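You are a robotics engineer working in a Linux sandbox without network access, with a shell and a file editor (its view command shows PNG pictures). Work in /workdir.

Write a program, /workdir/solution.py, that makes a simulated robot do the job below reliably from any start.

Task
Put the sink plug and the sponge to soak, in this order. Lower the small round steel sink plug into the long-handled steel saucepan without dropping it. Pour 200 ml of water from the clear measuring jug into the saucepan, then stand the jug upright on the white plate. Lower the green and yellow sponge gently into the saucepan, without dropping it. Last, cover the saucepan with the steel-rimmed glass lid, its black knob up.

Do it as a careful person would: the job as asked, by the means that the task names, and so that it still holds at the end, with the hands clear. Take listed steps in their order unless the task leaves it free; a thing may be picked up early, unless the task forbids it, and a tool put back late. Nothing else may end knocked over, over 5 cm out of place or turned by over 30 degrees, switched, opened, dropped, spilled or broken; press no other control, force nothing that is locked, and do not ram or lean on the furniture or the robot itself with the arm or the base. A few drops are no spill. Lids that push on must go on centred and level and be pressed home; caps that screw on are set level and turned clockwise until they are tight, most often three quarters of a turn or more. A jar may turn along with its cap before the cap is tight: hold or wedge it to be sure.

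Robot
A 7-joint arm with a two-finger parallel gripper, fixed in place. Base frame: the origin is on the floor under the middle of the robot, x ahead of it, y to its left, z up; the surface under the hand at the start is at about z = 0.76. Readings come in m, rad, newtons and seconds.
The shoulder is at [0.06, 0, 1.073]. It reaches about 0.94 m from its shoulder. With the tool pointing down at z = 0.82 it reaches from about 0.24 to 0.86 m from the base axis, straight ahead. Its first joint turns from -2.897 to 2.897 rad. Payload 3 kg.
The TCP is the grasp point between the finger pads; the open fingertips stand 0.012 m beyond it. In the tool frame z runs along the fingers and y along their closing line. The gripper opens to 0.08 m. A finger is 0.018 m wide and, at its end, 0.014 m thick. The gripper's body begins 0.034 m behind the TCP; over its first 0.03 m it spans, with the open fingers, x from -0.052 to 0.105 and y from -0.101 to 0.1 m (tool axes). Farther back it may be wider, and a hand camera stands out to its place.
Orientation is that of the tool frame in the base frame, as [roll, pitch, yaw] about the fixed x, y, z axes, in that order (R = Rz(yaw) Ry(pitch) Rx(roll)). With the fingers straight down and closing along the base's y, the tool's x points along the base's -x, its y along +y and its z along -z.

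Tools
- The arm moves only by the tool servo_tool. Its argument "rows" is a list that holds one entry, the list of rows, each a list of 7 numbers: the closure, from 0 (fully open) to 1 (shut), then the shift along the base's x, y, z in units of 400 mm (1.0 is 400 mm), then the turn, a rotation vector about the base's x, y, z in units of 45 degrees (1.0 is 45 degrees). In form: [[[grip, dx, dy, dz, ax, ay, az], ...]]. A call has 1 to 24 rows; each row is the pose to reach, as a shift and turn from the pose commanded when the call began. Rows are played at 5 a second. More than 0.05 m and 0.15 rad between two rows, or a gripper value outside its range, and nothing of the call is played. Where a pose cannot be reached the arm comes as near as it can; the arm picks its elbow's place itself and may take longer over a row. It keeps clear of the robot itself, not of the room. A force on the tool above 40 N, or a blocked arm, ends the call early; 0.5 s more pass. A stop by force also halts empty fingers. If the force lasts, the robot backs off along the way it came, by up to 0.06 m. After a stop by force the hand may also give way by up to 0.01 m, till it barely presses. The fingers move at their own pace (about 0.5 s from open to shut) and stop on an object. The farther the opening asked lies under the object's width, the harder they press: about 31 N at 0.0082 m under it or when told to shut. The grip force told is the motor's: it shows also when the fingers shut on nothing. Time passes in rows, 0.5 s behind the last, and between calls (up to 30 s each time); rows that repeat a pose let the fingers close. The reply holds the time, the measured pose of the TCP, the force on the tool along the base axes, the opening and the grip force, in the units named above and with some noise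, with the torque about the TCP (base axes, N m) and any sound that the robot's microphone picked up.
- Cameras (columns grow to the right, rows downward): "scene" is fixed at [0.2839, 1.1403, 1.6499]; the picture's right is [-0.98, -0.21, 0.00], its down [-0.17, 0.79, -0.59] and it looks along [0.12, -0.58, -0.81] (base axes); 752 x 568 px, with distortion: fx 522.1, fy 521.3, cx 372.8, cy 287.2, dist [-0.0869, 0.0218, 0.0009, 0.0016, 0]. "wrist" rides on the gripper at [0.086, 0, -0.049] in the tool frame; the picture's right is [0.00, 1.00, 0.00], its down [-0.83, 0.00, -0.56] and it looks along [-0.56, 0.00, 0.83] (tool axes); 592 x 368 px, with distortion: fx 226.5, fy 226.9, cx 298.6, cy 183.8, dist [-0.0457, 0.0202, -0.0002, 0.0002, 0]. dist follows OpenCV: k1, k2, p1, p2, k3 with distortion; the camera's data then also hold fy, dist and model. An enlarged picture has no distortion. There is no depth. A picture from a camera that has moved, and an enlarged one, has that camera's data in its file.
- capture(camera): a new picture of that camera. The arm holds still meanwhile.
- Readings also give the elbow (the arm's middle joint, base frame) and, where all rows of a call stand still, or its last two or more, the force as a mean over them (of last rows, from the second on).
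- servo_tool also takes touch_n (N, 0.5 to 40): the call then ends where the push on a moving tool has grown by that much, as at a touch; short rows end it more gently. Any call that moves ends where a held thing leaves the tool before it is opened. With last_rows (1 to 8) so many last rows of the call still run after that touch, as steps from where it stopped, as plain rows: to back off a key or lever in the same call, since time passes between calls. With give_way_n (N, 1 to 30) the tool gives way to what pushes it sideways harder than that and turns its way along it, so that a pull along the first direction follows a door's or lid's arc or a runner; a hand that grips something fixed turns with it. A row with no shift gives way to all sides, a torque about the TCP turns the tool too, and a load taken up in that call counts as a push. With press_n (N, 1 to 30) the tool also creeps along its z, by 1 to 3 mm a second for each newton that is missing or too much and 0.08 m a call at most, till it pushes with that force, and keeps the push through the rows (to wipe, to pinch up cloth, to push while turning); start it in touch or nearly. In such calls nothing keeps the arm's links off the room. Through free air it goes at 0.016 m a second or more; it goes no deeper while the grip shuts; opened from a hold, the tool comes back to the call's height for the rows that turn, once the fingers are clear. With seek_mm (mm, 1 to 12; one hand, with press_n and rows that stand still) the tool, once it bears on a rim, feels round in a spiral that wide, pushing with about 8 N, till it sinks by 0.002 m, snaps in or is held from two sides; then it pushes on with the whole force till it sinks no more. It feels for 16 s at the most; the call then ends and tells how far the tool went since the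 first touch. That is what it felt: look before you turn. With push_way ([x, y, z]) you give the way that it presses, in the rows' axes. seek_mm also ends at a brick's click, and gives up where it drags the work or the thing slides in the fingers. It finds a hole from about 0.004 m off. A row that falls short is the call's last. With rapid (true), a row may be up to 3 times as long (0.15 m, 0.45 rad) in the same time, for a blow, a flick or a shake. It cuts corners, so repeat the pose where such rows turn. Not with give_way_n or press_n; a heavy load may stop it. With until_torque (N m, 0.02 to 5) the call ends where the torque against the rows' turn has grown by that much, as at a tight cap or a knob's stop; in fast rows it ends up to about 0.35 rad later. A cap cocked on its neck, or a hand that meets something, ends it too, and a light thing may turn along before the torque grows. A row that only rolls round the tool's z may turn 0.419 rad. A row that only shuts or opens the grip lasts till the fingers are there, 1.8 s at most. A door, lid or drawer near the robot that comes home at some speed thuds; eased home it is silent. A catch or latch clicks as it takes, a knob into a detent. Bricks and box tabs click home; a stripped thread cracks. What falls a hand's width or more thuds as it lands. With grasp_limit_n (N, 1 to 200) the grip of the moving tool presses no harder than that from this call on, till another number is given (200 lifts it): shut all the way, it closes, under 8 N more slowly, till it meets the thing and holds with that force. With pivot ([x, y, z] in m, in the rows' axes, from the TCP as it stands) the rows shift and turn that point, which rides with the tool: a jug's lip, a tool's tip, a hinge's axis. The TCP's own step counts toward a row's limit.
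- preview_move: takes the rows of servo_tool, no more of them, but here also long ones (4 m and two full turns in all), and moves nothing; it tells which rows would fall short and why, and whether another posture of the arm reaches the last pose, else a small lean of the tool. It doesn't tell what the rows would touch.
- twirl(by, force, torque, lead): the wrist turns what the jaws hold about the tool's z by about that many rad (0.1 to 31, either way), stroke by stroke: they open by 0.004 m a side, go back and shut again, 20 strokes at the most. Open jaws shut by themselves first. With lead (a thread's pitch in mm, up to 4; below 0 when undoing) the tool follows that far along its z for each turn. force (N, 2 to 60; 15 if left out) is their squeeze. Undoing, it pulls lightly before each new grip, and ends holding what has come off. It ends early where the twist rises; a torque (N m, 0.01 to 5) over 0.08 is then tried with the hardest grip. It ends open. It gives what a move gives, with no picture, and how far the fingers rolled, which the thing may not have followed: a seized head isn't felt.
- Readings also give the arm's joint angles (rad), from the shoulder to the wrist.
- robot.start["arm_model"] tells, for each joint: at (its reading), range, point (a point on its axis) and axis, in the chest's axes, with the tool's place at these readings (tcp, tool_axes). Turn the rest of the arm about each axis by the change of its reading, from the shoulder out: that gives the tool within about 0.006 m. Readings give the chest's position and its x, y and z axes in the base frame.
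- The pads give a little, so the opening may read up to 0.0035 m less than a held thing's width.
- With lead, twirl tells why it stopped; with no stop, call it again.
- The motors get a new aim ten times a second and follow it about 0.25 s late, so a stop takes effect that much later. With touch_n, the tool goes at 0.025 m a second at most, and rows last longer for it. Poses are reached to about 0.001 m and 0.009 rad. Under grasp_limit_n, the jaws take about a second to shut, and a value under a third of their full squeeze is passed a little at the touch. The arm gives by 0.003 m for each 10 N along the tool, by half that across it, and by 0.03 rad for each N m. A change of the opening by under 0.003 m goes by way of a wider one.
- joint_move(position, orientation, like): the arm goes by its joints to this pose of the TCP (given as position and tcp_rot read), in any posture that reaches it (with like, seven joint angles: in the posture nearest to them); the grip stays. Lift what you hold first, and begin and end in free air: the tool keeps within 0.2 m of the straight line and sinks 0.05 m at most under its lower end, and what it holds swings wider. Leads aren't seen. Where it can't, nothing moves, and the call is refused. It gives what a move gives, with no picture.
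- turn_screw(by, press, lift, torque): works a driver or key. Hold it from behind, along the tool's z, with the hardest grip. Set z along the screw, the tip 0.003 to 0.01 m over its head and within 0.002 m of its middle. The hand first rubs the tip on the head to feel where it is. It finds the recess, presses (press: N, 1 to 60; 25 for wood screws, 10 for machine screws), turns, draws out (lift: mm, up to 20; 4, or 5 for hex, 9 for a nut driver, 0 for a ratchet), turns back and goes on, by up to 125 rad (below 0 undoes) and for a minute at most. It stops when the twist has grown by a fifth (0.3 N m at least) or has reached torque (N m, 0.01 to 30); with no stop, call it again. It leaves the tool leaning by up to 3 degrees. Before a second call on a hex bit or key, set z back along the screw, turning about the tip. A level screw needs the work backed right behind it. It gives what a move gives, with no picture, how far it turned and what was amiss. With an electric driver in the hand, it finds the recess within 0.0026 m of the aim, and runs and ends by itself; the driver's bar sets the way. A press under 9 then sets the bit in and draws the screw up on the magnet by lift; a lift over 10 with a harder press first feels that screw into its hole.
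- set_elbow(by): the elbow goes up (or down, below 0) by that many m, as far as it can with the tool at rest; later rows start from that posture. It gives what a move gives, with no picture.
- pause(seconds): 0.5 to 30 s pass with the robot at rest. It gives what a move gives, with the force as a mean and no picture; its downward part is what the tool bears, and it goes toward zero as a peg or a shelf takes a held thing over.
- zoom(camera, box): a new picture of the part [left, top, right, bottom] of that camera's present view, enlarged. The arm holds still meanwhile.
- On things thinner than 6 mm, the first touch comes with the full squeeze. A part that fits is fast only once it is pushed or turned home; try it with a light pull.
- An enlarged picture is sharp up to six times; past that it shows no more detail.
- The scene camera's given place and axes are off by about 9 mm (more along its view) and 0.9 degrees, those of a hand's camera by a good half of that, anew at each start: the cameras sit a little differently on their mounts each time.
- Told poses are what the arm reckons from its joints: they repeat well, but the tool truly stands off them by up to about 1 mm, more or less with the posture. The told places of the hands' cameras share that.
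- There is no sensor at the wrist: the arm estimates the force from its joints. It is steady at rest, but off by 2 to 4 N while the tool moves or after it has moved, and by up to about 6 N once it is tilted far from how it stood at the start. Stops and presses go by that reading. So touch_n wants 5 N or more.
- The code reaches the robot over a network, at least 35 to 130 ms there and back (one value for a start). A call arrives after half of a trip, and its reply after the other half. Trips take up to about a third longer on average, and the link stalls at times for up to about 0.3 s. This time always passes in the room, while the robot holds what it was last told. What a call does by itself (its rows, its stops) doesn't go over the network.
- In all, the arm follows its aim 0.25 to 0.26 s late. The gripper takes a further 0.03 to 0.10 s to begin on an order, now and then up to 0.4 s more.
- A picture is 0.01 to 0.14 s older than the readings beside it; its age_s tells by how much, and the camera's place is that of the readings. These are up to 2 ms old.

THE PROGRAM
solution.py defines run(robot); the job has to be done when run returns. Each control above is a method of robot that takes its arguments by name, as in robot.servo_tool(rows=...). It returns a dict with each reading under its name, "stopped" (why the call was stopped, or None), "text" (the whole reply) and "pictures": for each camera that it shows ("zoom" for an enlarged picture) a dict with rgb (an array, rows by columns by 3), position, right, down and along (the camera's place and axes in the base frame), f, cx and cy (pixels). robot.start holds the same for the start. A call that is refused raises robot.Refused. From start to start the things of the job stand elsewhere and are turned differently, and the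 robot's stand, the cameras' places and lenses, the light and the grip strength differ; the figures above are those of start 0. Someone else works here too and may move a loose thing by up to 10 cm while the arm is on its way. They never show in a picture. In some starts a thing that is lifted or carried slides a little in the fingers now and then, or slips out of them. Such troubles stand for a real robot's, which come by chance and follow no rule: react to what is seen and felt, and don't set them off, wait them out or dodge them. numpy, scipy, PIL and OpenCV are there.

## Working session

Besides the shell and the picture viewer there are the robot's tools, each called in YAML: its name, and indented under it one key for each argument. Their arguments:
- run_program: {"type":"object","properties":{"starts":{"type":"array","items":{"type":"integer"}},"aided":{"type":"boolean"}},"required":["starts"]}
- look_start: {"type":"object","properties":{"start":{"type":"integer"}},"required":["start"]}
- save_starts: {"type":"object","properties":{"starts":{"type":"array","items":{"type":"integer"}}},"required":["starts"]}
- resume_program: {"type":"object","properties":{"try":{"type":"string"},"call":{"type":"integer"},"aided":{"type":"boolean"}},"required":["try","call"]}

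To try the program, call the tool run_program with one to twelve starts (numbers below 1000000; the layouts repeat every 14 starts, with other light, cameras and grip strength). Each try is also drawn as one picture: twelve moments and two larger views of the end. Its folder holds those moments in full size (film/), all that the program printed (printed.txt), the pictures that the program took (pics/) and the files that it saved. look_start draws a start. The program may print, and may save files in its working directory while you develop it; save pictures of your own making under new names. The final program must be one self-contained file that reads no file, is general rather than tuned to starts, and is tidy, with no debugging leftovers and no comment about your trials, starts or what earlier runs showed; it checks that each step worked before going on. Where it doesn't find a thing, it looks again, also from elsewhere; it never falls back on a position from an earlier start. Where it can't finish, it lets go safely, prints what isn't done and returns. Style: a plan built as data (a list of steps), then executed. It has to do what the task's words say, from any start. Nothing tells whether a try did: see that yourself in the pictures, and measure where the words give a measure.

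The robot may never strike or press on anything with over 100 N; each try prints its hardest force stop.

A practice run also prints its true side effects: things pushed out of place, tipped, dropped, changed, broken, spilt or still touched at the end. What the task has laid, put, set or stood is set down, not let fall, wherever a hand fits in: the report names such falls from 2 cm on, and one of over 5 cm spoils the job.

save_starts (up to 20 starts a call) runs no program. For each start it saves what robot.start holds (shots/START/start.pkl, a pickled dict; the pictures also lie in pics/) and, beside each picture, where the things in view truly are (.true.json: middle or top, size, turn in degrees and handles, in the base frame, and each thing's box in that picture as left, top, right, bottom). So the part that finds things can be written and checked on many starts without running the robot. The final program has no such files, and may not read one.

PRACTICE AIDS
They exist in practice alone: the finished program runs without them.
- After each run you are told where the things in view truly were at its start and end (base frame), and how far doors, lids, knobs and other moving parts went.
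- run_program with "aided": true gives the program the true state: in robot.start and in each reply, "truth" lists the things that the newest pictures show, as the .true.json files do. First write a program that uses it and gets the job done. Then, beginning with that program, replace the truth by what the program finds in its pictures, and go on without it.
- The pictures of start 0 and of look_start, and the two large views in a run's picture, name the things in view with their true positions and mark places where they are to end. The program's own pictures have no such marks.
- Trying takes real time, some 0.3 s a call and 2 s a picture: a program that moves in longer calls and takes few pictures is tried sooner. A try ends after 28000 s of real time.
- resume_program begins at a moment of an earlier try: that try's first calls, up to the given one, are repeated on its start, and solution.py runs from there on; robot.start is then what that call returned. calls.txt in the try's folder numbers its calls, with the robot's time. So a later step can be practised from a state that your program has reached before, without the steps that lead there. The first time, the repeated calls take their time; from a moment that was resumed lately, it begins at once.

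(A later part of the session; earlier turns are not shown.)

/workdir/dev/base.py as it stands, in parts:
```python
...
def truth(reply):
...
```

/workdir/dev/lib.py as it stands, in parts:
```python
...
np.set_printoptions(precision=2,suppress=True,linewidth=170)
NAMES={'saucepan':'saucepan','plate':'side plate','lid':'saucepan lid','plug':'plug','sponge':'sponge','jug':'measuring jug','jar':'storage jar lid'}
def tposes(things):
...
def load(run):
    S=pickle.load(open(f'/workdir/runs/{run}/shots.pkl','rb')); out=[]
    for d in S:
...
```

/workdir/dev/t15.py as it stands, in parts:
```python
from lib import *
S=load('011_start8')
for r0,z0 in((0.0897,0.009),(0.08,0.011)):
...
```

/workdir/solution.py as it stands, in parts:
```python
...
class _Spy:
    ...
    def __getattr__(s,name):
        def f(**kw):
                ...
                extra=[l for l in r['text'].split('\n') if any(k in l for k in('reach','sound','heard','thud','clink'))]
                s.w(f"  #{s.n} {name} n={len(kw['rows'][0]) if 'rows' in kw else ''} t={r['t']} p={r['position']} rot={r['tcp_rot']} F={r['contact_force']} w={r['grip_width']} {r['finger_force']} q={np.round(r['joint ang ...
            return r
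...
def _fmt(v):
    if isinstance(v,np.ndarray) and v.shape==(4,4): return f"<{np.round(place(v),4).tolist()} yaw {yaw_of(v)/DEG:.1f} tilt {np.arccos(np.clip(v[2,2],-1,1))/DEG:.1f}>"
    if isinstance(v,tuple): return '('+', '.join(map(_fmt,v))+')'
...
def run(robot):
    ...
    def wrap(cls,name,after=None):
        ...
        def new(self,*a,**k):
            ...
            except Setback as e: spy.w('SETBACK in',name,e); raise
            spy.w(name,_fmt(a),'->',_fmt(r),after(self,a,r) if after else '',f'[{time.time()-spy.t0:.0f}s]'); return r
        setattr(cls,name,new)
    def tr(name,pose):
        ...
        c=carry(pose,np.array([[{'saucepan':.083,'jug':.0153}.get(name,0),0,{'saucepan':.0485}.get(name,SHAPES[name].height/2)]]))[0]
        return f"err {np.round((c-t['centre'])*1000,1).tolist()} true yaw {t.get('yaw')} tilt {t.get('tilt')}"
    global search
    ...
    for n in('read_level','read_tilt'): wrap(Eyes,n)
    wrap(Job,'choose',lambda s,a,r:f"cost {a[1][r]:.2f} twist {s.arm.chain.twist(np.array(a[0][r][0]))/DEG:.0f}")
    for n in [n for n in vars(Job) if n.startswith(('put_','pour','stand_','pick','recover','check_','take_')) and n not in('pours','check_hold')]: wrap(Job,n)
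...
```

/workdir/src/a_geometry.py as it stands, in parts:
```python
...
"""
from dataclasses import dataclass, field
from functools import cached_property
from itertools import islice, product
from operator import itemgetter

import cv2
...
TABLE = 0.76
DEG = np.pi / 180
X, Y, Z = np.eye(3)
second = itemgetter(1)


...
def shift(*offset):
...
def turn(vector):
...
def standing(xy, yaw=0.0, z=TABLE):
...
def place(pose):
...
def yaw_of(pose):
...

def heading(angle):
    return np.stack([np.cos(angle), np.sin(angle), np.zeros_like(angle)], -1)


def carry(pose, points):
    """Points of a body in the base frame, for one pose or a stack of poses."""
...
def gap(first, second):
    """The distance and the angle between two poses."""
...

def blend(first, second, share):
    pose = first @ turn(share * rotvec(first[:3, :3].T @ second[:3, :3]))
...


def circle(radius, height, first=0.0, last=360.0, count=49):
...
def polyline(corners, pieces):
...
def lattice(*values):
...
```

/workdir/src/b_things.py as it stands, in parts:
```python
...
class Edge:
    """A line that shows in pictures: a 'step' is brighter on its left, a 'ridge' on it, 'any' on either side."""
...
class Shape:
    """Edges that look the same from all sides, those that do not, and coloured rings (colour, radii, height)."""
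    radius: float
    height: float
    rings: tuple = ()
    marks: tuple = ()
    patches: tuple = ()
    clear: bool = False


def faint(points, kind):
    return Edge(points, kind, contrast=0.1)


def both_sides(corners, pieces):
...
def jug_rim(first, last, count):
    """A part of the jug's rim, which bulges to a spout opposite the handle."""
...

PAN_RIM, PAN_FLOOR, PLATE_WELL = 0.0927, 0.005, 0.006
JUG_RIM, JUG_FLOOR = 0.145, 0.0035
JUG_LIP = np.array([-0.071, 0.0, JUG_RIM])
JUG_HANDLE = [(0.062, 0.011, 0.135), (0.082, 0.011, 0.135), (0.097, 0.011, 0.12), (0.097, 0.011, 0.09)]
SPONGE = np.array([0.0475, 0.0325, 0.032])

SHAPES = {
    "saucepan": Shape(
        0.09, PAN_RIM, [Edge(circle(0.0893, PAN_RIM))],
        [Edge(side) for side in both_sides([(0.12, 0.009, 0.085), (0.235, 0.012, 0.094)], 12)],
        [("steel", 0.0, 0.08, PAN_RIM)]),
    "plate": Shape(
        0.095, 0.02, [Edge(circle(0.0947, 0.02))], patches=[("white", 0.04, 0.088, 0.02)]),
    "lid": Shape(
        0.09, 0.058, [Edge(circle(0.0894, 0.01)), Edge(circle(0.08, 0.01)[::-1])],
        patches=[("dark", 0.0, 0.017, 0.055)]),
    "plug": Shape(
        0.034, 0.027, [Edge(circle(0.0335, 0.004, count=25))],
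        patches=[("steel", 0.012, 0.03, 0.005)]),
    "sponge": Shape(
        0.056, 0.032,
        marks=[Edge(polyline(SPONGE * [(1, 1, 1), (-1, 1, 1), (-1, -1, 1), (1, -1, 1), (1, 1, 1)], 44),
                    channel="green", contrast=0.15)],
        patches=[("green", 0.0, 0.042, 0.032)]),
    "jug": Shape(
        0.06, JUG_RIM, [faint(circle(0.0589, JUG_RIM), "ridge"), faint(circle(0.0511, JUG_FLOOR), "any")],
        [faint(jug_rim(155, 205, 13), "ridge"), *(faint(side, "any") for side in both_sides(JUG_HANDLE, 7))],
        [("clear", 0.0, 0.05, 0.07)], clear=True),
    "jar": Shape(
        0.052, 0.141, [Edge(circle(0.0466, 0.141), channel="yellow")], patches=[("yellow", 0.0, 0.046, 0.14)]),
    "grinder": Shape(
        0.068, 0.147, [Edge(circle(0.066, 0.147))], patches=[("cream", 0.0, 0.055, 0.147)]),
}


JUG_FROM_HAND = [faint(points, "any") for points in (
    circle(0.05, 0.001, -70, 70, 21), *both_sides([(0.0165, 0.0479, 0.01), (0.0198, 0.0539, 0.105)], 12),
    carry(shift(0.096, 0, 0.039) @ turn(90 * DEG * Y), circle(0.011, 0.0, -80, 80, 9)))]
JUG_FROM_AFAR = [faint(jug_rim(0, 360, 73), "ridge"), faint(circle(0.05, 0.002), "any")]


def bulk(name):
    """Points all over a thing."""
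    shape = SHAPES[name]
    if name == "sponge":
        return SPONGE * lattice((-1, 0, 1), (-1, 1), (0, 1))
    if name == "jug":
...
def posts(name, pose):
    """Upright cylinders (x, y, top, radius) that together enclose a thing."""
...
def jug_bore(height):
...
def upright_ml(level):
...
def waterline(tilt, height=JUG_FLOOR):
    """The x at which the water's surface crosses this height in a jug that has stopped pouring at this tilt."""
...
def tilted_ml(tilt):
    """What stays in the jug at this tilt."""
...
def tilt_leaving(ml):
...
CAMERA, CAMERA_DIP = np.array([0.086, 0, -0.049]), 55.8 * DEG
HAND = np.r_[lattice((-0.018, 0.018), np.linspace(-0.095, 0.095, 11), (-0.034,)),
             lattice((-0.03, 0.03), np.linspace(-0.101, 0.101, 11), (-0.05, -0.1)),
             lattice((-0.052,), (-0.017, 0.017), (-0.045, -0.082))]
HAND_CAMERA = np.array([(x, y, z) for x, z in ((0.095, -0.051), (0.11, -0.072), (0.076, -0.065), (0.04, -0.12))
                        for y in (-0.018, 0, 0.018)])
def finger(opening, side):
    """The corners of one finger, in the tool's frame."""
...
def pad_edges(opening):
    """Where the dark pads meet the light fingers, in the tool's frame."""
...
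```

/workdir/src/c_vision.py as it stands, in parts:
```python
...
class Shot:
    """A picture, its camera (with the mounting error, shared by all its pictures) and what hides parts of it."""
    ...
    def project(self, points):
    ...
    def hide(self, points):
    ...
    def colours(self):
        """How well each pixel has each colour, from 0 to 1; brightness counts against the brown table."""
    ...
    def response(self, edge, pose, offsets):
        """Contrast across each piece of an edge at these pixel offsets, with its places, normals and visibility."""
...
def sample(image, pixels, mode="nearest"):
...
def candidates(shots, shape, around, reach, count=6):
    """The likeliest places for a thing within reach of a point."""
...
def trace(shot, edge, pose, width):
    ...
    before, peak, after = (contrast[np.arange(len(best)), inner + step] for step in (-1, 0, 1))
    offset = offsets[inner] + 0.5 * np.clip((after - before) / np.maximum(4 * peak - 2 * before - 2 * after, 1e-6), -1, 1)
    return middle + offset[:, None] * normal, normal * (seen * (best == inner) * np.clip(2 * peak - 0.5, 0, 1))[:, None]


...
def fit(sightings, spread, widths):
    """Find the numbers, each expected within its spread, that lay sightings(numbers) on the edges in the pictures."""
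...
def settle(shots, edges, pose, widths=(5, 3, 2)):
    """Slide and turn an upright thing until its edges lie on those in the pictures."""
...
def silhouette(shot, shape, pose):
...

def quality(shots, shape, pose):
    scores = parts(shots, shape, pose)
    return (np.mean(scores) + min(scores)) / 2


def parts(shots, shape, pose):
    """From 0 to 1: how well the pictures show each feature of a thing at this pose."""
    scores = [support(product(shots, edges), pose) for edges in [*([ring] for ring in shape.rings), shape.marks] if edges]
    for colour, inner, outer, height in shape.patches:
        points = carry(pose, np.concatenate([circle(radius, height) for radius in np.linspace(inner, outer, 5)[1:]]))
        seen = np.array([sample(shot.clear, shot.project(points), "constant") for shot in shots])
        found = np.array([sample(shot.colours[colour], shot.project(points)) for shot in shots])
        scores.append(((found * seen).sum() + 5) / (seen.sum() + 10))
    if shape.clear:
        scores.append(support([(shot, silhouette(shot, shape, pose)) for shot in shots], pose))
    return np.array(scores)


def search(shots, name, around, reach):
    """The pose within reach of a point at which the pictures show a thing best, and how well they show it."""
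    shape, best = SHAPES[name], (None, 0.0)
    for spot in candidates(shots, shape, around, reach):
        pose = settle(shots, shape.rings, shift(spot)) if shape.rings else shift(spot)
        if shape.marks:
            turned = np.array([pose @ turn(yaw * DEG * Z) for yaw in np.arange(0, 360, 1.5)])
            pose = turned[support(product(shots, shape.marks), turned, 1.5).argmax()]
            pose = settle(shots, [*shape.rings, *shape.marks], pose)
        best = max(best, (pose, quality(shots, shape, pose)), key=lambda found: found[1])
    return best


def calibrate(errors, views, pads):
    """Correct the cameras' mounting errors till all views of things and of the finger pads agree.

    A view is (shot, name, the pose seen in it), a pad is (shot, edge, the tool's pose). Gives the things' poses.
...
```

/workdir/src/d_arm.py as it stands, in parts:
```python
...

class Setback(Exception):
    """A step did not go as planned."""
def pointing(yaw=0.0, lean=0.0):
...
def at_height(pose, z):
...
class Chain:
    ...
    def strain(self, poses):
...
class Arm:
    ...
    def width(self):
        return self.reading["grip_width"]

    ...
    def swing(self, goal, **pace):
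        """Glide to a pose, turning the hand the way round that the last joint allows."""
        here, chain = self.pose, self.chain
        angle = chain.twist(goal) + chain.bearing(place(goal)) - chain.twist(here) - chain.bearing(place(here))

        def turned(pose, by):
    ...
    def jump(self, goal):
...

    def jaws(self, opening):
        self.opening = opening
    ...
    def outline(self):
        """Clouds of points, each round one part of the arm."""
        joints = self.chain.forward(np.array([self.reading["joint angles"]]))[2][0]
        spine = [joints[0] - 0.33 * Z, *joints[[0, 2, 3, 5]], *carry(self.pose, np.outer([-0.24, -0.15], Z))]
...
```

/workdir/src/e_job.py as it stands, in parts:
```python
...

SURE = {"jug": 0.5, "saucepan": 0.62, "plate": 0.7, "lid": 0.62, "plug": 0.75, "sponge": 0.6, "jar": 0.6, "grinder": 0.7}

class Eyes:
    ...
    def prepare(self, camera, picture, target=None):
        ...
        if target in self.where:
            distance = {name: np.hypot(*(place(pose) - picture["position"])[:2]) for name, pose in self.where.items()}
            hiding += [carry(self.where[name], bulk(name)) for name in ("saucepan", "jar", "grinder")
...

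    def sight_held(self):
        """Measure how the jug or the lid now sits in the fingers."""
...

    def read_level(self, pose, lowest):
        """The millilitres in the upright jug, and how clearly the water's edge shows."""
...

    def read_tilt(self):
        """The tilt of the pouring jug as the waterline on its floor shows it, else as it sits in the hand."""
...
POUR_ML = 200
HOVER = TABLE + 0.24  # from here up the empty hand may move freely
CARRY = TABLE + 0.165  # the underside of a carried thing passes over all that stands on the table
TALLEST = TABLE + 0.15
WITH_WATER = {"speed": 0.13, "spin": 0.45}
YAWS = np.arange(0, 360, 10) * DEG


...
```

```bash
cd /workdir && python - <<'E'
p='src/a_geometry.py'; s=open(p).read()
s=s.replace("from operator import itemgetter\n","").replace("second = itemgetter(1)\n","")
s=s.replace("from itertools import islice, product\n","from itertools import islice, product\nfrom typing import Callable, NamedTuple\n")
s=s.replace('''def blend(first''','''def apart(first, second):
    """The distance between two poses as seen from above."""
    return np.hypot(*(place(first) - place(second))[:2])


def blend(first''')
open(p,'w').write(s)

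p='src/b_things.py'; s=open(p).read()
s=s.replace('''    """Edges that look the same from all sides, those that do not, and coloured rings (colour, radii, height)."""
    radius: float
    height: float
    rings: tuple = ()
    marks: tuple = ()
    patches: tuple = ()
    clear: bool = False
''','''    """How a thing looks."""
    radius: float
    height: float
    sure: float  # the quality from which a sighting counts
    rings: list = ()  # edges that look the same from all sides
    marks: list = ()  # edges that show how the thing is turned
    patches: list = ()  # coloured rings: colour, inner and outer radius, height
    clear: bool = False

    @property
    def edges(self):
        return [*self.rings, *self.marks]
''')
a=s.index('SHAPES = {'); b=s.index('def bulk')
s=s[:a]+'''SHAPES = {
    "saucepan": Shape(
        0.09, PAN_RIM, 0.62, [Edge(circle(0.0893, PAN_RIM))],
        [Edge(side) for side in both_sides([(0.12, 0.009, 0.085), (0.235, 0.012, 0.094)], 12)],
        [("steel", 0.0, 0.08, PAN_RIM)]),
    "plate": Shape(
        0.095, 0.02, 0.7, [Edge(circle(0.0947, 0.02))], patches=[("white", 0.04, 0.088, 0.02)]),
    "lid": Shape(
        0.09, 0.058, 0.62, [Edge(circle(0.0894, 0.01)), Edge(circle(0.08, 0.01)[::-1])],
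        patches=[("dark", 0.0, 0.017, 0.055)]),
    "plug": Shape(
        0.034, 0.027, 0.75, [Edge(circle(0.0335, 0.004, count=25))], patches=[("steel", 0.012, 0.03, 0.005)]),
    "sponge": Shape(
        0.056, 0.032, 0.6,
        marks=[Edge(polyline(SPONGE * [(1, 1, 1), (-1, 1, 1), (-1, -1, 1), (1, -1, 1), (1, 1, 1)], 44),
                    channel="green", contrast=0.15)],
        patches=[("green", 0.0, 0.042, 0.032)]),
    "jug": Shape(
        0.06, JUG_RIM, 0.5, [faint(circle(0.0589, JUG_RIM), "ridge"), faint(circle(0.0511, JUG_FLOOR))],
        [faint(jug_rim(155, 205, 13), "ridge"), *map(faint, both_sides(JUG_HANDLE, 7))],
        [("clear", 0.0, 0.05, 0.07)], clear=True),
    "jar": Shape(
        0.052, 0.141, 0.6, [Edge(circle(0.0466, 0.141), channel="yellow")], patches=[("yellow", 0.0, 0.046, 0.14)]),
    "grinder": Shape(
        0.068, 0.147, 0.7, [Edge(circle(0.066, 0.147))], patches=[("cream", 0.0, 0.055, 0.147)]),
}

# The same things against steel or china instead of the dark table.
PLACED = {
    "plug": Shape(0.034, 0.027, 0.6, [faint(circle(radius, 0.004, count=25)) for radius in (0.0333, 0.0275)]),
    "jug": Shape(0.06, JUG_RIM, 0.45, [faint(circle(0.0589, JUG_RIM), "ridge"), faint(circle(0.0485, JUG_FLOOR))]),
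    "sponge": Shape(0.056, 0.032, 0.5, patches=[("green", 0.0, 0.03, 0.032)]),
    "lid": Shape(0.09, 0.058, 0.62, [Edge(circle(0.0894, 0.01))], patches=[("dark", 0.0, 0.017, 0.055)]),
}

# What each camera sees of a thing in the hand.
HELD = {
    "jug": {"wrist": [faint(points) for points in (
                circle(0.05, 0.001, -70, 70, 21), *both_sides([(0.0165, 0.0479, 0.01), (0.0198, 0.0539, 0.105)], 12),
                carry(shift(0.096, 0, 0.039) @ turn(90 * DEG * Y), circle(0.011, 0.0, -80, 80, 9)))],
            "scene": [faint(jug_rim(0, 360, 73), "ridge"), faint(circle(0.05, 0.002))]},
    "lid": dict.fromkeys(("wrist", "scene"), [faint(circle(0.0902, 0.0097)), faint(circle(0.0792, 0.0102))]),
}


'''+s[b:]
s=s.replace("def faint(points, kind):","def faint(points, kind=\"any\"):")
s=s.replace("PAN_RIM, PAN_FLOOR, PLATE_WELL = 0.0927, 0.005, 0.006","PAN_RIM, PAN_FLOOR, LID_SEAT, PLATE_WELL = 0.0927, 0.005, 0.086, 0.006")
open(p,'w').write(s)

p='src/c_vision.py'; s=open(p).read()
a=s.index('def quality('); b=s.index('def calibrate')
s=s[:a]+'''def quality(shots, shape, pose):
    """From 0 to 1: how well the pictures show all features of a thing at this pose."""
    features = [*([ring] for ring in shape.rings), shape.marks]
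    scores = [support(product(shots, edges), pose) for edges in features if edges]
    for colour, inner, outer, height in shape.patches:
        points = carry(pose, np.concatenate([circle(radius, height) for radius in np.linspace(inner, outer, 5)[1:]]))
        seen = np.array([sample(shot.clear, shot.project(points), "constant") for shot in shots])
        found = np.array([sample(shot.colours[colour], shot.project(points)) for shot in shots])
        scores.append(((found * seen).sum() + 4) / (seen.sum() + 10))
    if shape.clear:
        scores.append(support([(shot, silhouette(shot, shape, pose)) for shot in shots], pose))
    return (np.mean(scores) + min(scores)) / 2


def search(shots, shape, around, reach, trust=0.0):
    """The pose within reach of a given one at which the pictures show a thing, or None.

    Trust counts in favour of the given pose itself.
    """
    best, score = None, shape.sure
    options = [(settle(shots, shape.edges, around), trust)] if trust else []
    for spot in candidates(shots, shape, place(around), reach):
        pose = settle(shots, shape.rings, shift(spot))
        if shape.marks:
            turned = np.array([pose @ turn(yaw * DEG * Z) for yaw in np.arange(0, 360, 1.5)])
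            pose = settle(shots, shape.edges, turned[support(product(shots, shape.marks), turned, 1.5).argmax()])
        options.append((pose, 0.0))
    for pose, bonus in options:
        if (merit := quality(shots, shape, pose) + bonus) > score:
            best, score = pose, merit
    return best


'''+s[b:]
s=s.replace('''    offset = offsets[inner] + 0.5 * np.clip((after - before) / np.maximum(4 * peak - 2 * before - 2 * after, 1e-6), -1, 1)
    return middle + offset[:, None] * normal, normal * (seen * (best == inner) * np.clip(2 * peak - 0.5, 0, 1))[:, None]
''','''    offset = offsets[inner] + np.clip((after - before) / np.maximum(2 * peak - before - after, 1e-6), -2, 2) / 4
    weight = seen * (best == inner) * np.clip(2 * peak - 0.5, 0, 1)
    return middle + offset[:, None] * normal, normal * weight[:, None]
''')
open(p,'w').write(s)

p='src/d_arm.py'; s=open(p).read()
s=s.replace('''class Setback(Exception):''','''HOVER = TABLE + 0.24  # from here up the empty hand may move freely
CARRY = TABLE + 0.165  # the underside of a carried thing passes over all that stands on the table
GENTLY = {"speed": 0.13, "spin": 0.45}


class Setback(Exception):''')
s=s.replace('''    def jaws(self''','''    def rise(self, height=HOVER):
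        if self.pose[2, 3] < height - 0.005:
            self.glide(at_height(self.pose, height), **GENTLY)

    def pause(self, seconds):
        self.reading = self.robot.pause(seconds=seconds)

    def jaws(self''')
open(p,'w').write(s)
E
cat > src/e_eyes.py <<'E'
# ---------------------------------------------------------------- what the robot knows of the table

class Eyes:
    """Takes pictures and keeps track of where the things stand and how one sits in the hand."""

    def __init__(self, robot, arm):
        self.robot, self.arm = robot, arm
        self.errors = {"wrist": np.zeros(6), "scene": np.zeros(6)}
        self.where, self.held, self.seat = {}, None, None
        self.first = {camera: self.prepare(camera, robot.start["pictures"][camera]) for camera in self.errors}
        self.first_pose = arm.pose
        scene = self.first["scene"].picture
        self.focus = standing(scene["position"] + scene["along"] * (TABLE - scene["position"][2]) / scene["along"][2])

    def prepare(self, camera, picture, target=None):
        """A shot in which all is marked that may hide the target."""
        shot, tool = Shot(picture, self.errors[camera]), self.arm.pose
        hiding = [carry(tool, finger(self.arm.width, side)) for side in (1, -1)]
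        if camera == "scene":
            hiding += self.arm.outline()
        if self.held == "lid" and target != "lid":
            rim = carry(tool @ self.seat, np.stack([circle(0.074, 0.0), circle(0.074, 0.012), circle(0.094, 0.01)], 1))
            hiding += [np.r_[first, second] for first, second in zip(rim, rim[1:])]
        elif self.held not in (None, "jug", target):
            hiding.append(carry(tool @ self.seat, bulk(self.held)))
        if target in self.where:
            distance = {name: apart(pose, shift(picture["position"])) for name, pose in self.where.items()}
            hiding += [carry(self.where[name], bulk(name)) for name in ("saucepan", "jar", "grinder")
                       if distance.get(name, np.inf) < distance[target] - 0.07]
        for points in hiding:
            shot.hide(points)
        return shot

    def capture(self, camera, target=None):
        return self.prepare(camera, self.robot.capture(camera=camera)["pictures"][camera], target)

    def zoom(self, camera, target, pose):
        """An enlarged picture of a thing at this pose."""
        back = self.first_pose @ np.linalg.inv(self.arm.pose) if camera == "wrist" else np.eye(4)
        pixels = self.first[camera].project(carry(back @ pose, bulk(target)))
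        size, margin = np.flip(self.first[camera].clear.shape), 0.15 * np.ptp(pixels, axis=0).max()
        low = np.clip(pixels.min(0) - margin, 0, size - 60)
        box = np.r_[low, np.clip(pixels.max(0) + margin, low + 60, size)].astype(int).tolist()
        return self.prepare(camera, self.robot.zoom(camera=camera, box=box)["pictures"]["zoom"], target)

    def tour(self, focus):
        """Take the hand from one view of this place to the next; a full hand only makes way for the cameras."""
        arm, bearing = self.arm, self.arm.chain.bearing(place(focus))
        arm.rise()
        if self.held:
            start = arm.pose
            for side in (180, 110, -110):
                arm.glide(shift(0.13 * heading(bearing + side * DEG) + 0.06 * Z) @ start, **GENTLY)
                yield
            return
        for facing, dip, *offset in (0, 65, -0.22, 0), (-60, 68, -0.14, 0.22), (80, 68, -0.08, -0.24), (150, 85, -0.1, 0):
            pose = (standing(place(focus), bearing) @ shift(*offset, 0.5)
                    @ pointing((facing + 180) * DEG, CAMERA_DIP - dip * DEG) @ shift(-CAMERA))
            while arm.chain.strain(pose) > 2 and np.hypot(*place(pose)[:2]) > 0.5:
                pose = shift(-0.05 * heading(arm.chain.bearing(place(pose)))) @ pose
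            while np.hypot(*place(pose)[:2]) < 0.33:
                pose = shift(0.05 * heading(bearing)) @ pose
            arm.jump(pose)
            yield

    def survey(self):
        """Look over the table from three sides, bring the cameras into agreement and find the things."""
        shots, pads, views = list(self.first.values()), [], []
        for shot in shots[::-1]:
            if self.spot("saucepan", [shot], self.focus, 0.65):
                self.focus = self.where.pop("saucepan")
                break
        for _ in islice(self.tour(self.focus), 3):
            shots.append(self.capture("wrist"))
            pads += product([Shot(shots[-1].picture, self.errors["wrist"])], pad_edges(self.arm.width), [self.arm.pose])
        for name in ("saucepan", "plate", "lid", "plug", "jar", "grinder"):
            found = [(shot, name, search([shot], SHAPES[name], self.focus, 0.6)) for shot in shots]
            found = [view for view in found if view[2] is not None]
            agreeing = ([view for view in found if apart(view[2], pose) < 0.06] for *_, pose in found)
            views += max(agreeing, key=len, default=[])
        calibrate(self.errors, views, pads)
        for name in SHAPES:
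            self.spot(name, shots, self.focus, 0.6)

    def spot(self, name, shots, around, reach, trust=0.0, shapes=SHAPES):
        """Note where these pictures show a thing; tell whether they do."""
        pose = search(shots, shapes[name], around, reach, trust)
        if pose is not None:
            self.where[name] = pose
        return pose is not None

    def glance(self, name, trust):
        """Look from here whether a thing is still about where it was."""
        shots = [self.capture(camera, name) for camera in self.errors]
        return any(self.spot(name, some, self.where[name], 0.14, trust) for some in (shots, shots[:1], shots[1:]))

    def find(self, name, trust=0.05):
        """Look for a thing from here, then from elsewhere."""
        if name in self.where and self.glance(name, trust):
            return self.where[name]
        around = standing(place(self.where.get(name, self.focus)))
        for _ in self.tour(around):
            shots = [self.capture(camera) for camera in self.errors]
            if any(self.spot(name, shots, around, reach) for reach in (0.2, 0.6)):
                return self.where[name]
        raise Setback(f"the {name} is not to be seen")

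    def find_placed(self, name, height):
        """Look whether a thing rests at this height about where it was let go."""
        expected = at_height(self.where[name], height)
        return any(self.spot(name, [self.capture("wrist")], expected, 0.06, 0.05, PLACED)
                   for _ in chain([None], self.tour(expected)))

    def sight_held(self):
        """Measure how the jug or the lid now sits in the fingers."""
        tool = self.arm.pose
        pairs = [pair for camera, edges in HELD[self.held].items()
                 for pair in product([self.zoom(camera, self.held, tool @ self.seat)], edges)]
        swung = np.array([turn(angle * DEG * Y) @ self.seat for angle in np.arange(-12, 12, 0.25)])
        seat = swung[support(pairs, tool @ swung, 2.0).argmax()]

        def moved(numbers):
            return shift(numbers[:3]) @ turn(numbers[3:]) @ seat

        seat = moved(fit(lambda numbers: [(*pair, tool @ moved(numbers)) for pair in pairs],
                         np.array([0.002, 0.001, 0.002, 0.02, 0.04, 0.02]), (10, 5, 3)))
        if support(pairs, tool @ seat) > 0.45:
            self.seat = seat

    def read_level(self, camera, pose):
        """The millilitres in the upright jug at this pose, by where the water's edge shows."""
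        shot = self.zoom(camera, "jug", pose)
        pose, levels = settle([shot], HELD["jug"][camera], pose), np.arange(0.025, 0.12, 0.00025)
        scores = [support([(shot, faint(circle(jug_bore(level), 0)))], shift(place(pose @ shift(level * Z))), 0.0)
                  for level in levels]
        return upright_ml(levels[np.argmax(scores)])

    def read_tilt(self):
        """The tilt of the pouring jug as the waterline on its floor shows it, else as it sits in the hand."""
        pose = self.arm.pose @ self.seat
        shot, tilts = self.zoom("wrist", "jug", pose), tilt_of(pose) + np.arange(-4, 4, 0.05) * DEG
        line = faint(polyline([(0, -0.04, JUG_FLOOR), (0, 0.04, JUG_FLOOR)], 16), "step")
        contrast = shot.response(line, np.array([pose @ shift(waterline(tilt) * X) for tilt in tilts]), np.zeros(1))[0]
        scores = np.median(contrast[..., 0], axis=1)
        return tilts[scores.argmax()] if scores.max() > 0.4 else tilt_of(pose)


E
rm src/e_job.py
cat > src/f_job.py <<'E'
# ---------------------------------------------------------------- the job

POUR_ML = 200
ATTEMPTS = 8
YAWS = np.arange(0, 360, 10) * DEG


class Grasp(NamedTuple):
    """The jaws' opening before and in a grasp, the widths that mean a hold, and the way in along the thing's x."""
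    before: float
    holding: float
    widths: tuple
    entry: float = 0.0


GRASPS = {"plug": Grasp(0.044, 0.0, (0.008, 0.024)), "jug": Grasp(0.044, 0.0, (0.017, 0.026), 0.006),
          "sponge": Grasp(0.08, 0.048, (0.045, 0.06)), "lid": Grasp(0.066, 0.0, (0.025, 0.044))}
NEEDED = ("saucepan", "plate", *GRASPS)


def jug_grip(lean):
    """The handle's top pinched with the fingertips braced against the wall, so that the jug cannot swivel."""
    return shift(0.0555 + 0.0105 * np.cos(lean) + 0.009 * np.sin(lean), 0, 0.127) @ pointing(0, lean)


def pouring(pan, yaw, tilt):
    """The jug at this tilt with its lip over the saucepan, as low as its belly allows."""
    height = PAN_RIM + np.interp(tilt / DEG, (0, 30, 50, 58, 70), (0.217, 0.115, 0.057, 0.045, 0.035))
    return standing(place(pan), yaw) @ shift(0.033, 0, height) @ turn(-tilt * Y) @ shift(-JUG_LIP)


def pours(pan, seat):
    """The tool's ways of tipping the jug, from each side of the saucepan."""
    return [[pouring(pan, yaw, tilt * DEG) @ np.linalg.inv(seat) for tilt in (0, 30, 50, 76)] for yaw in YAWS]


def descents(target, height, seat):
    """The tool's ways of lowering a thing, level, onto the middle of another."""
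    return [[standing(place(target), yaw, z) @ np.linalg.inv(seat) for z in (CARRY, TABLE + height)] for yaw in YAWS]


class Job:
    """The steps of the job and their checks. Each step can be begun anew after a setback."""

    def __init__(self, robot):
        self.arm = Arm(robot)
        self.eyes = Eyes(robot, self.arm)
        self.taken_from = self.plug_side = self.full_ml = self.left_ml = None

    def cost(self, options, opening, ignore=(), target=None, load=None):
        """How hard each option (a row of tool poses) is for the arm, and how near it comes to other things."""
        options = np.array(options)
        hand = carry(options, np.r_[HAND, HAND_CAMERA, finger(opening, 1), finger(opening, -1)])
        points = hand if load is None else np.concatenate([hand, carry(options, load)], 2)
        others = np.concatenate([posts(name, pose)[1 if name == target else 0:]
                                 for name, pose in self.eyes.where.items() if name not in ignore])
        offsets = points[..., None, :] - others[:, :3]
        room = np.maximum(np.hypot(offsets[..., 0], offsets[..., 1]) - others[:, 3], offsets[..., 2]).min((1, 2, 3))
        return self.arm.chain.strain(options).max(1) + np.interp(room, (-0.1, 0.003, 0.012, 0.03), (100, 5, 1, 0))

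    def choose(self, options, costs):
        """The index of the cheapest option, with a small liking for those that need little turning."""
        twist = self.arm.chain.twist
        costs = costs + 0.1 * abs(twist(np.array(options)[:, 0]) - twist(self.arm.pose))
        if costs.min() > 8:
            raise Setback("there is no safe way for the hand")
        return costs.argmin()

    def holds(self, name):
        low, high = GRASPS[name].widths
        return low < self.arm.width < high and self.arm.reading["finger_force"] > 1.2

    def check_hold(self):
        if not self.holds(self.eyes.held):
            raise Setback(f"the {self.eyes.held} left the tool")

    def pick(self, name, grips, dislikes):
        """Take a thing by the best of these grips (tool poses in its frame), and lift it."""
        arm, eyes, grasp = self.arm, self.eyes, GRASPS[name]
        if eyes.held == name:
            return
        pose = eyes.where[name]
        options = [[pose @ grip, at_height(pose @ grip, HOVER)] for grip in grips]
        goal = options[self.choose(options, self.cost(options, grasp.before, [name]) + dislikes)][0]

        def aim_anew(slack, trust):
            here, new = arm.pose, eyes.find(name, trust)
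            period = {"jug": 2 * np.pi, "sponge": np.pi}.get(name, 1e-9)
            angle = (yaw_of(new) - yaw_of(pose) + period / 2) % period - period / 2
            if apart(new, pose) > slack or abs(angle) > 0.15 or gap(here, arm.pose)[0] > slack:
                raise Setback(f"the {name} is not where the hand went")
            return new, shift(place(new)) @ turn(angle * Z) @ shift(-place(pose)) @ goal

        arm.jump(at_height(goal, HOVER))
        pose, goal = aim_anew(0.015, 0.05)
        arm.opening, back = grasp.before, shift(grasp.entry * pose[:3, 0])
        arm.glide(at_height(back @ goal, HOVER - 0.03), shift(0.04 * Z) @ back @ goal)
        pose, goal = aim_anew(0.006, 0.15)
        if arm.glide(shift(0.03 * Z) @ back @ goal, back @ goal, goal, touch=12):
            arm.glide(back @ arm.pose)
            raise Setback(f"the fingers met something on their way to the {name}")
        arm.jaws(grasp.holding)
        if not self.holds(name):
            arm.jaws(grasp.before)
            arm.glide(back @ arm.pose)
            raise Setback(f"the fingers missed the {name}")
        eyes.held, eyes.seat, self.taken_from = name, np.linalg.inv(arm.pose) @ pose, eyes.where.pop(name)
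        free = shift(0.012 * Z - 1.5 * place(back)) @ goal
        arm.glide(free, at_height(free, goal[2, 3] + CARRY - pose[2, 3]), **GENTLY)
        self.check_hold()

    def bring(self, target, ways, ignore=(), **pace):
        """Carry what is held to the start of the best of ways(the target's pose); give that way's index."""
        arm, eyes = self.arm, self.eyes
        pose = eyes.where[target]
        options = ways(pose)
        load = carry(eyes.seat, bulk(eyes.held))
        index = self.choose(options, self.cost(options, arm.width + 0.02, ignore, target, load))
        arm.swing(options[index][0], **pace)
        self.check_hold()
        if apart(eyes.find(target), pose) > 0.015 or apart(arm.pose, options[index][0]) > 0.015:
            raise Setback(f"the {target} is not where the hand went")
        return index

    def set_down(self, goal):
        """Lower what is held till it is felt to stand at this pose."""
        goal = goal @ np.linalg.inv(self.eyes.seat)
        self.arm.glide(shift(0.015 * Z) @ goal, speed=0.1, spin=0.4)
        for _ in range(2):
            self.arm.glide(shift(-0.012 * Z) @ goal, speed=0.012, touch=6)
            if self.arm.pose[2, 3] < goal[2, 3] + 0.004:
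                break

    def release(self, opening):
        eyes, pose = self.eyes, self.arm.pose @ self.eyes.seat
        eyes.where[eyes.held], eyes.held = standing(place(pose), yaw_of(pose)), None
        self.arm.jaws(opening)

    def get_clear(self):
        """Note if a thing has left the fingers, and raise the hand over all that stands on the table."""
        arm, eyes = self.arm, self.eyes
        if eyes.held:
            arm.jaws(arm.opening)
            if not self.holds(eyes.held):
                self.release(max(arm.opening, 0.03))
        arm.rise(CARRY + arm.pose[2, 3] - (arm.pose @ eyes.seat)[2, 3] if eyes.held else HOVER)

    def let_go(self):
        """Put what is held back where it was taken from."""
        if self.eyes.held:
            self.arm.swing(at_height(self.taken_from, CARRY) @ np.linalg.inv(self.eyes.seat), **GENTLY)
            self.set_down(self.taken_from)
            self.release(min(GRASPS[self.eyes.held].before + 0.01, 0.08))
        self.arm.rise(HOVER + 0.1)

    def survey(self):
        if not self.eyes.where:
            self.eyes.survey()
        for name in NEEDED:
            if name not in self.eyes.where:
                self.eyes.find(name)

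    def put_plug(self):
        """The hand is wider than the saucepan, so it dips in at one side, rolled so that one end of it goes in too."""
        arm, eyes = self.arm, self.eyes
        choices = lattice(YAWS, np.array([0, -15, 15]) * DEG)
        self.pick("plug", [shift(0.026 * Z) @ pointing(*choice) for choice in choices], 8 * abs(choices[:, 1]))

        def dips(pan):
            rolled = pointing() @ turn(-16 * DEG * X) @ turn(3 * DEG * Y)
            return [[standing(place(pan), yaw) @ shift(0, -aside, z) @ rolled
                     for aside, z in ((0.034, CARRY - TABLE + 0.03), (0.034, 0.09), (0.038, 0.07), (0.038, 0.044))]
                    for yaw in YAWS]

        index = self.bring("saucepan", dips)
        above, rim, inside, floor = dips(eyes.where["saucepan"])[index]
        arm.glide(above, rim, speed=0.1)
        arm.glide(inside, shift(-0.002 * Z) @ floor, speed=0.02, touch=7)
        if arm.pose[2, 3] > floor[2, 3] + 0.008:
            raise Setback("the hand does not get down into the saucepan")
        self.release(0.03)
        arm.glide(inside, rim, speed=0.05)

    def take_jug(self):
        """Take the jug with a lean of the hand that also suits the saucepan and the plate."""
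        eyes, leans, dislikes = self.eyes, np.array([10, 16, 22, 28, 34]) * DEG, []
        if eyes.held != "jug":
            for seat in (np.linalg.inv(jug_grip(lean)) for lean in leans):
                ways = {"saucepan": pours(eyes.where["saucepan"], seat),
                        "plate": descents(eyes.where["plate"], PLATE_WELL, seat)}
                dislikes.append(sum(self.cost(ways[target], 0.044, ["jug"], target, carry(seat, bulk("jug"))).min()
                                    for target in ways))
            self.pick("jug", [jug_grip(lean) for lean in leans], dislikes + leans - min(dislikes))
        eyes.sight_held()

    def pour(self):
        """Read how full the jug is, then tip it just so far that it keeps all but the wanted amount."""
        arm, eyes = self.arm, self.eyes

        def read_levels():
            return [eyes.read_level(camera, arm.pose @ eyes.seat) for camera in eyes.errors]

        def tip(goal, spin):
            tilts = np.linspace(tilt_of(arm.pose @ eyes.seat), goal, 12)[1:]
            arm.glide(*(pouring(pan, yaw, tilt) @ np.linalg.inv(eyes.seat) for tilt in tilts), speed=0.13, spin=spin)

        self.take_jug()
        levels = read_levels()
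        yaw = YAWS[self.bring("saucepan", lambda pan: pours(pan, eyes.seat), **GENTLY)]
        pan = eyes.where["saucepan"]
        eyes.sight_held()
        if self.full_ml is None:
            self.full_ml = self.left_ml = np.median(levels + read_levels())
        last = tilt_leaving(self.full_ml - POUR_ML)
        aim = last - 4 * DEG
        try:
            tip(tilt_leaving(self.left_ml) - 7 * DEG, 0.4)
            eyes.sight_held()
            if eyes.glance("saucepan", 0.15) and apart(eyes.where["saucepan"], pan) > 0.015:
                raise Setback("the saucepan is not under the jug")
            for _ in range(4):
                tip(aim, 0.12)
                arm.pause(3)
                eyes.sight_held()
                shown = eyes.read_tilt()
                self.left_ml, aim = tilted_ml(shown), tilt_of(arm.pose @ eyes.seat) + last - shown
                if self.has_poured(4):
                    break
        finally:
            tip(0, 0.4)
        print(f"Poured about {self.full_ml - self.left_ml:.0f} ml.")

    def stand_jug(self):
        arm, eyes = self.arm, self.eyes
        self.take_jug()
        yaw = YAWS[self.bring("plate", lambda plate: descents(plate, PLATE_WELL, eyes.seat), **GENTLY)]
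        self.set_down(standing(place(eyes.where["plate"]), yaw, TABLE + PLATE_WELL))
        self.release(0.055)
        arm.glide(shift(0.005 * heading(yaw)) @ arm.pose)

    def put_sponge(self):
        """Taken slantwise by one end, the sponge reaches the floor beside the plug while the hand stays over the rim."""
        arm, eyes = self.arm, self.eyes
        choices = lattice((0, np.pi), (0, np.pi), (1, 0.5, 0))
        grips = [turn(end * Z) @ shift(0.028 * slant, 0, 0.029) @ pointing(0, 22 * DEG * slant) @ turn(flip * Z)
                 for end, flip, slant in choices]
        self.pick("sponge", grips, 2 * (1 - choices[:, 2]))

        def dips(pan):
            x, y, _ = place(pan) - place(pan @ self.placed["plug"])
            side = np.arctan2(y, x)
            return [[standing(place(pan) + 0.008 * heading(side), z=z) @ pointing(side + angle * DEG)
                     @ shift(-0.8 * eyes.seat[0, 3] * X) for z in (HOVER, TABLE + PAN_RIM - 0.032)]
                    for angle in (90, -90, 75, -75, 105, -105)]

        index = self.bring("saucepan", dips, ["plug"])
        above, floor = dips(eyes.where["saucepan"])[index]
        arm.glide(above, shift(0.02 * Z) @ floor, speed=0.1)
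        arm.glide(floor, speed=0.02, touch=7)
        self.release(0.072)

    def put_lid(self):
        eyes = self.eyes
        choices = lattice(YAWS, np.array([0, 10, 20, 30]) * DEG)
        self.pick("lid", [shift(0.05 * Z) @ pointing(*choice) for choice in choices], 2 * choices[:, 1])
        yaw = YAWS[self.bring("saucepan", lambda pan: descents(pan, LID_SEAT, eyes.seat), ["plug", "sponge"])]
        eyes.sight_held()
        self.set_down(standing(place(eyes.where["saucepan"]), yaw, TABLE + LID_SEAT))
        self.release(0.066)

    def knows(self, *names):
        return all(name in self.eyes.where for name in names)

    def has_poured(self, slack):
        return self.full_ml is not None and self.full_ml - self.left_ml > POUR_ML - slack

    def is_placed(self, name, target, height, slack):
        """Look whether a thing rests at this height within slack of its target's middle."""
        eyes, where = self.eyes, self.eyes.where
        if eyes.held or apart(where[name], where[target]) > 0.1 or not eyes.find_placed(name, TABLE + height):
            return False
        self.placed[name] = np.linalg.inv(where[target]) @ where[name]
        return apart(where[name], where[target]) < slack

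    def is_clear(self):
        return not self.eyes.held and self.arm.pose[2, 3] > HOVER + 0.09


class Step(NamedTuple):
    words: str
    action: Callable
    check: Callable
    wanted: tuple = ()


PLAN = [
    Step("find the things", Job.survey, Job.knows, NEEDED),
    Step("lower the plug into the saucepan", Job.put_plug, Job.is_placed, ("plug", "saucepan", PAN_FLOOR, 0.06)),
    Step(f"pour {POUR_ML} ml into the saucepan", Job.pour, Job.has_poured, (10,)),
    Step("stand the jug on the plate", Job.stand_jug, Job.is_placed, ("jug", "plate", PLATE_WELL, 0.025)),
    Step("lower the sponge into the saucepan", Job.put_sponge, Job.is_placed, ("sponge", "saucepan", PAN_FLOOR, 0.06)),
    Step("cover the saucepan with the lid", Job.put_lid, Job.is_placed, ("lid", "saucepan", LID_SEAT, 0.006)),
    Step("take the hand away", Job.let_go, Job.is_clear),
]


def achieve(robot, job, step):
    """Work at a step till its check holds; tell whether it came to that."""
    for attempts_left in range(ATTEMPTS, -1, -1):
        try:
            job.get_clear()
            if step.check(job, *step.wanted):
                return True
            if attempts_left:
                step.action(job)
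        except (Setback, robot.Refused) as reason:
            print(f"Setback in '{step.words}': {reason}.")
    return False


def run(robot):
    job = Job(robot)
    for number, step in enumerate(PLAN):
        if not achieve(robot, job, step):
            undone = PLAN[number:-1] if achieve(robot, job, PLAN[-1]) else PLAN[number:]
            print("Not done:", "; ".join(step.words for step in undone))
            return
    print("All steps are done.")
E
python - <<'E'
p='/workdir/src/f_job.py'; s=open(p).read()
s=s.replace("self.taken_from = self.plug_side = self.full_ml = self.left_ml = None","self.taken_from = self.full_ml = self.left_ml = None\n        self.placed = {}  # poses in the frames of their targets")
open(p,'w').write(s)
p='/workdir/src/a_geometry.py'; s=open(p).read()
s=s.replace("from dataclasses import dataclass, field","from dataclasses import dataclass").replace("import islice, product","import chain, islice, product")
s=s.replace('''def heading(''','''def tilt_of(pose):
    return np.arccos(min(pose[2, 2], 1))


def heading(''')
open(p,'w').write(s)
p='/workdir/src/d_arm.py'; s=open(p).read()
s=s.replace('''        here, chain = self.pose, self.chain
        angle = chain.twist(goal) + chain.bearing(place(goal)) - chain.twist(here) - chain.bearing(place(here))
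''','''        here, twist, bearing = self.pose, self.chain.twist, self.chain.bearing
        angle = twist(goal) + bearing(place(goal)) - twist(here) - bearing(place(here))
''')
open(p,'w').write(s)
E
cat > dev/hook.py <<'E'


# ======== development hook
import pickle, time, traceback
_run = run
_NAMES={'saucepan':'saucepan','plate':'side plate','lid':'saucepan lid','plug':'plug','sponge':'sponge','jug':'measuring jug','jar':'storage jar lid'}
class _Spy:
    def __init__(s,r): s.r=r; s.start=r.start; s.Refused=r.Refused; s.log=open('log.txt','w'); s.truth={t['name']:t for t in r.start.get('truth') or []}; s.n=0; s.t0=time.time(); s.shots=[]; s.held=None
    def w(s,*a): print(*a,file=s.log,flush=True)
    def __getattr__(s,name):
        def f(**kw):
            try: r=getattr(s.r,name)(**kw)
            except s.Refused as e: s.w('REFUSED',name,e); raise
            s.n+=1
            if name in('capture','zoom'):
                for t in r.get('truth') or []:
                    o=s.truth.get(t['name'])
                    if o and t['name']!=_NAMES.get(s.held) and 'centre' in t and np.linalg.norm(np.subtract(o['centre'],t['centre']))>0.003: s.w('MOVED',t['name'],o['centre'],o.get('yaw'),'->',t['centre'],t.get('yaw'),t.get('tilt'))
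                    s.truth[t['name']]=t
            else:
                extra=[l for l in r['text'].split('\n') if any(k in l for k in('reach','sound','heard','thud','clink'))]
                s.w(f"  #{s.n} {name} n={len(kw['rows'][0]) if 'rows' in kw else ''} t={r['t']} p={r['position']} rot={r['tcp_rot']} F={r['contact_force']} w={r['grip_width']} {r['finger_force']} q={np.round(r['joint angles'],2).tolist()}",r['stopped'] or '',*extra)
            return r
        return f
def _fmt(v):
    if isinstance(v,np.ndarray) and v.shape==(4,4): return f"<{np.round(place(v),4).tolist()} yaw {yaw_of(v)/DEG:.1f} tilt {np.arccos(np.clip(v[2,2],-1,1))/DEG:.1f}>"
    if isinstance(v,tuple): return '('+', '.join(map(_fmt,v))+')'
    if isinstance(v,(float,np.floating)): return f"{v:.3f}"
    return str(v) if isinstance(v,(str,int,bool,np.bool_,np.integer,type(None))) else '.'
def run(robot):
    spy=_Spy(robot)
    def wrap(cls,name,after=None):
        old=getattr(cls,name)
        def new(self,*a,**k):
            r=old(self,*a,**k)
            spy.w(name,_fmt(a),'->',_fmt(r),after(self,a,r) if after else '',f'[{time.time()-spy.t0:.0f}s]'); return r
        setattr(cls,name,new)
    def tr(name,pose):
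        t=spy.truth.get(_NAMES.get(name))
        if not t or pose is None: return ''
        c=carry(pose,np.array([[{'saucepan':.083,'jug':.0153}.get(name,0),0,{'saucepan':.0485}.get(name,SHAPES[name].height/2)]]))[0]
        return f"err {np.round((c-t['centre'])*1000,1).tolist()} true yaw {t.get('yaw')} tilt {t.get('tilt')}"
    global search, support, achieve, print
    _search,_support,_achieve,_print=search,support,achieve,print
    def support(*a,**k):
        spy.last=_support(*a,**k); return spy.last
    def search(shots,shape,around,reach,trust=0.0):
        r=_search(shots,shape,around,reach,trust); name,kind=[(n,k) for k,T in(('',SHAPES),('PLACED',PLACED)) for n in T if T[n] is shape][0]
        spy.w('   search',name+kind,[getattr(s,'id',-1) for s in shots],trust,_fmt(r),'q=%.2f'%quality(shots,shape,around if r is None else r),tr(name,r)); return r
    def achieve(robot,job,step):
        spy.w('STEP',step.words,f'[{time.time()-spy.t0:.0f}s]'); return _achieve(robot,job,step)
    def print(*a,**k):
        _print(*a,**k)
        if 'file' not in k: spy.w('PRINT',*a)
    _prep=Eyes.prepare
    def prep(self,camera,picture,target=None):
        s=_prep(self,camera,picture,target); s.id=len(spy.shots); d=dict(picture); rd=self.arm.reading; spy.eyes=self
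        d.update(cam=camera,tag=str(target),tcp=rd['position'],rot=rd['tcp_rot'],q=rd['joint angles'],width=rd['grip_width'],truth=list(spy.truth.values()),clear=np.packbits(s.clear>0),err=s.error,held=self.held,seat=self.seat,where=dict(self.where),call=spy.n); spy.shots.append(d); spy.w('   shot',s.id,camera,target); return s
    Eyes.prepare=prep
    _holds=Job.holds
    def holds(self,name): spy.held=name; return _holds(self,name)
    Job.holds=holds
    wrap(Eyes,'sight_held',lambda s,a,r:'%.2f '%spy.last+f'sh{len(spy.shots)-2} '+_fmt(s.arm.pose@s.seat)+' grip '+_fmt(np.linalg.inv(s.seat))+' '+tr(s.held,s.arm.pose@s.seat))
    wrap(Eyes,'survey',lambda s,a,r:str({k:np.round(v*1000,1).tolist() for k,v in s.errors.items()})+' '.join(n+' '+tr(n,p) for n,p in s.where.items()))
    wrap(Eyes,'read_level'); wrap(Eyes,'read_tilt',lambda s,a,r:f'{r/DEG:.1f} deg {tilted_ml(r):.0f} ml')
    wrap(Job,'choose',lambda s,a,r:f"cost {a[1][r]:.2f} twist {s.arm.chain.twist(np.array(a[0][r][0]))/DEG:.0f}")
    def extra(s,a,r):
        if a[0]=='jug':
            for c in s.errors: s.zoom(c,'jug',s.where['jug'])
            return f'LEVELSHOTS {len(spy.shots)-2}'
        return ''
    wrap(Eyes,'find_placed',extra)
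    try: _run(spy)
    except Exception: spy.w(traceback.format_exc()); _print(traceback.format_exc()[-600:])
    finally: pickle.dump(spy.shots,open('shots.pkl','wb'))
E
cat src/*.py dev/hook.py > solution.py; python -c "import solution"; df -h /workdir | tail -1; du -sh runs
cat > dev/t16.py <<'E'
from lib import *
import dataclasses
def sc(shots,name,exp,trust=0):
    sh=dataclasses.replace(PLACED[name],sure=-1); p=search(shots,sh,exp,0.06,trust)
    return None if p is None else (round(float(quality(shots,sh,p)),2),round(apart(p,exp)*1000,1))
S=load('011_start8'); pan=S[13].T['saucepan']; plate=S[46].T['plate']
print('plug',[sc([S[i]],'plug',at_height(S[13].T['plug'],.765)) for i in(13,62,78)],'neg',[sc([S[i]],'plug',at_height(S[13].T['plug'],.765),1e-3) for i in(2,3,4)])
print('jug',[sc([S[i]],'jug',at_height(S[46].T['jug'],.766)) for i in(46,48)],'neg',[sc([S[i]],'jug',at_height(plate,.766),1e-3) for i in(2,3,4)])
print('sponge',[sc([S[i]],'sponge',at_height(S[62].T['sponge'],.765),1e-3) for i in(62,78)],'neg',[sc([S[i]],'sponge',at_height(pan,.766),1e-3) for i in(2,3,4,13)])
print('lid',[sc([S[i]],'lid',at_height(pan,.846)) for i in(78,80)],'neg',[sc([S[i]],'lid',at_height(pan,.846),1e-3) for i in(2,3,4,13,62)])
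print([quality([S[i]],SHAPES['lid'],settle([S[i]],SHAPES['lid'].rings,at_height(pan,.846))) for i in (78,62,13)])
E
python dev/t16.py | sed 's/np.float64//g'
```

```text
/dev/vda        252G  2.1G   80G   3% /
615M	runs
plug [(0.78, (1.3)), (0.6, (7.7)), (0.78, (1.7))] neg [(0.65, (27.0)), (0.66, (54.6)), (0.5, (20.9))]
jug [(0.65, (0.2)), (0.75, (0.1))] neg [(0.39, (59.1)), (0.41, (59.1)), (0.35, (54.4))]
sponge [(0.97, (0.0)), (0.68, (18.4))] neg [(0.02, (0.0)), (0.02, (0.0)), (0.02, (0.0)), (0.02, (0.0))]
lid [(0.9, (0.4)), (0.87, (0.5))] neg [(0.31, (59.0)), (0.35, (61.9)), (0.5, (1.0)), (0.53, (0.0)), (0.61, (2.7))]
[(0.6234472929462185), (0.3952409989304013), (0.42700315515200293)]
```

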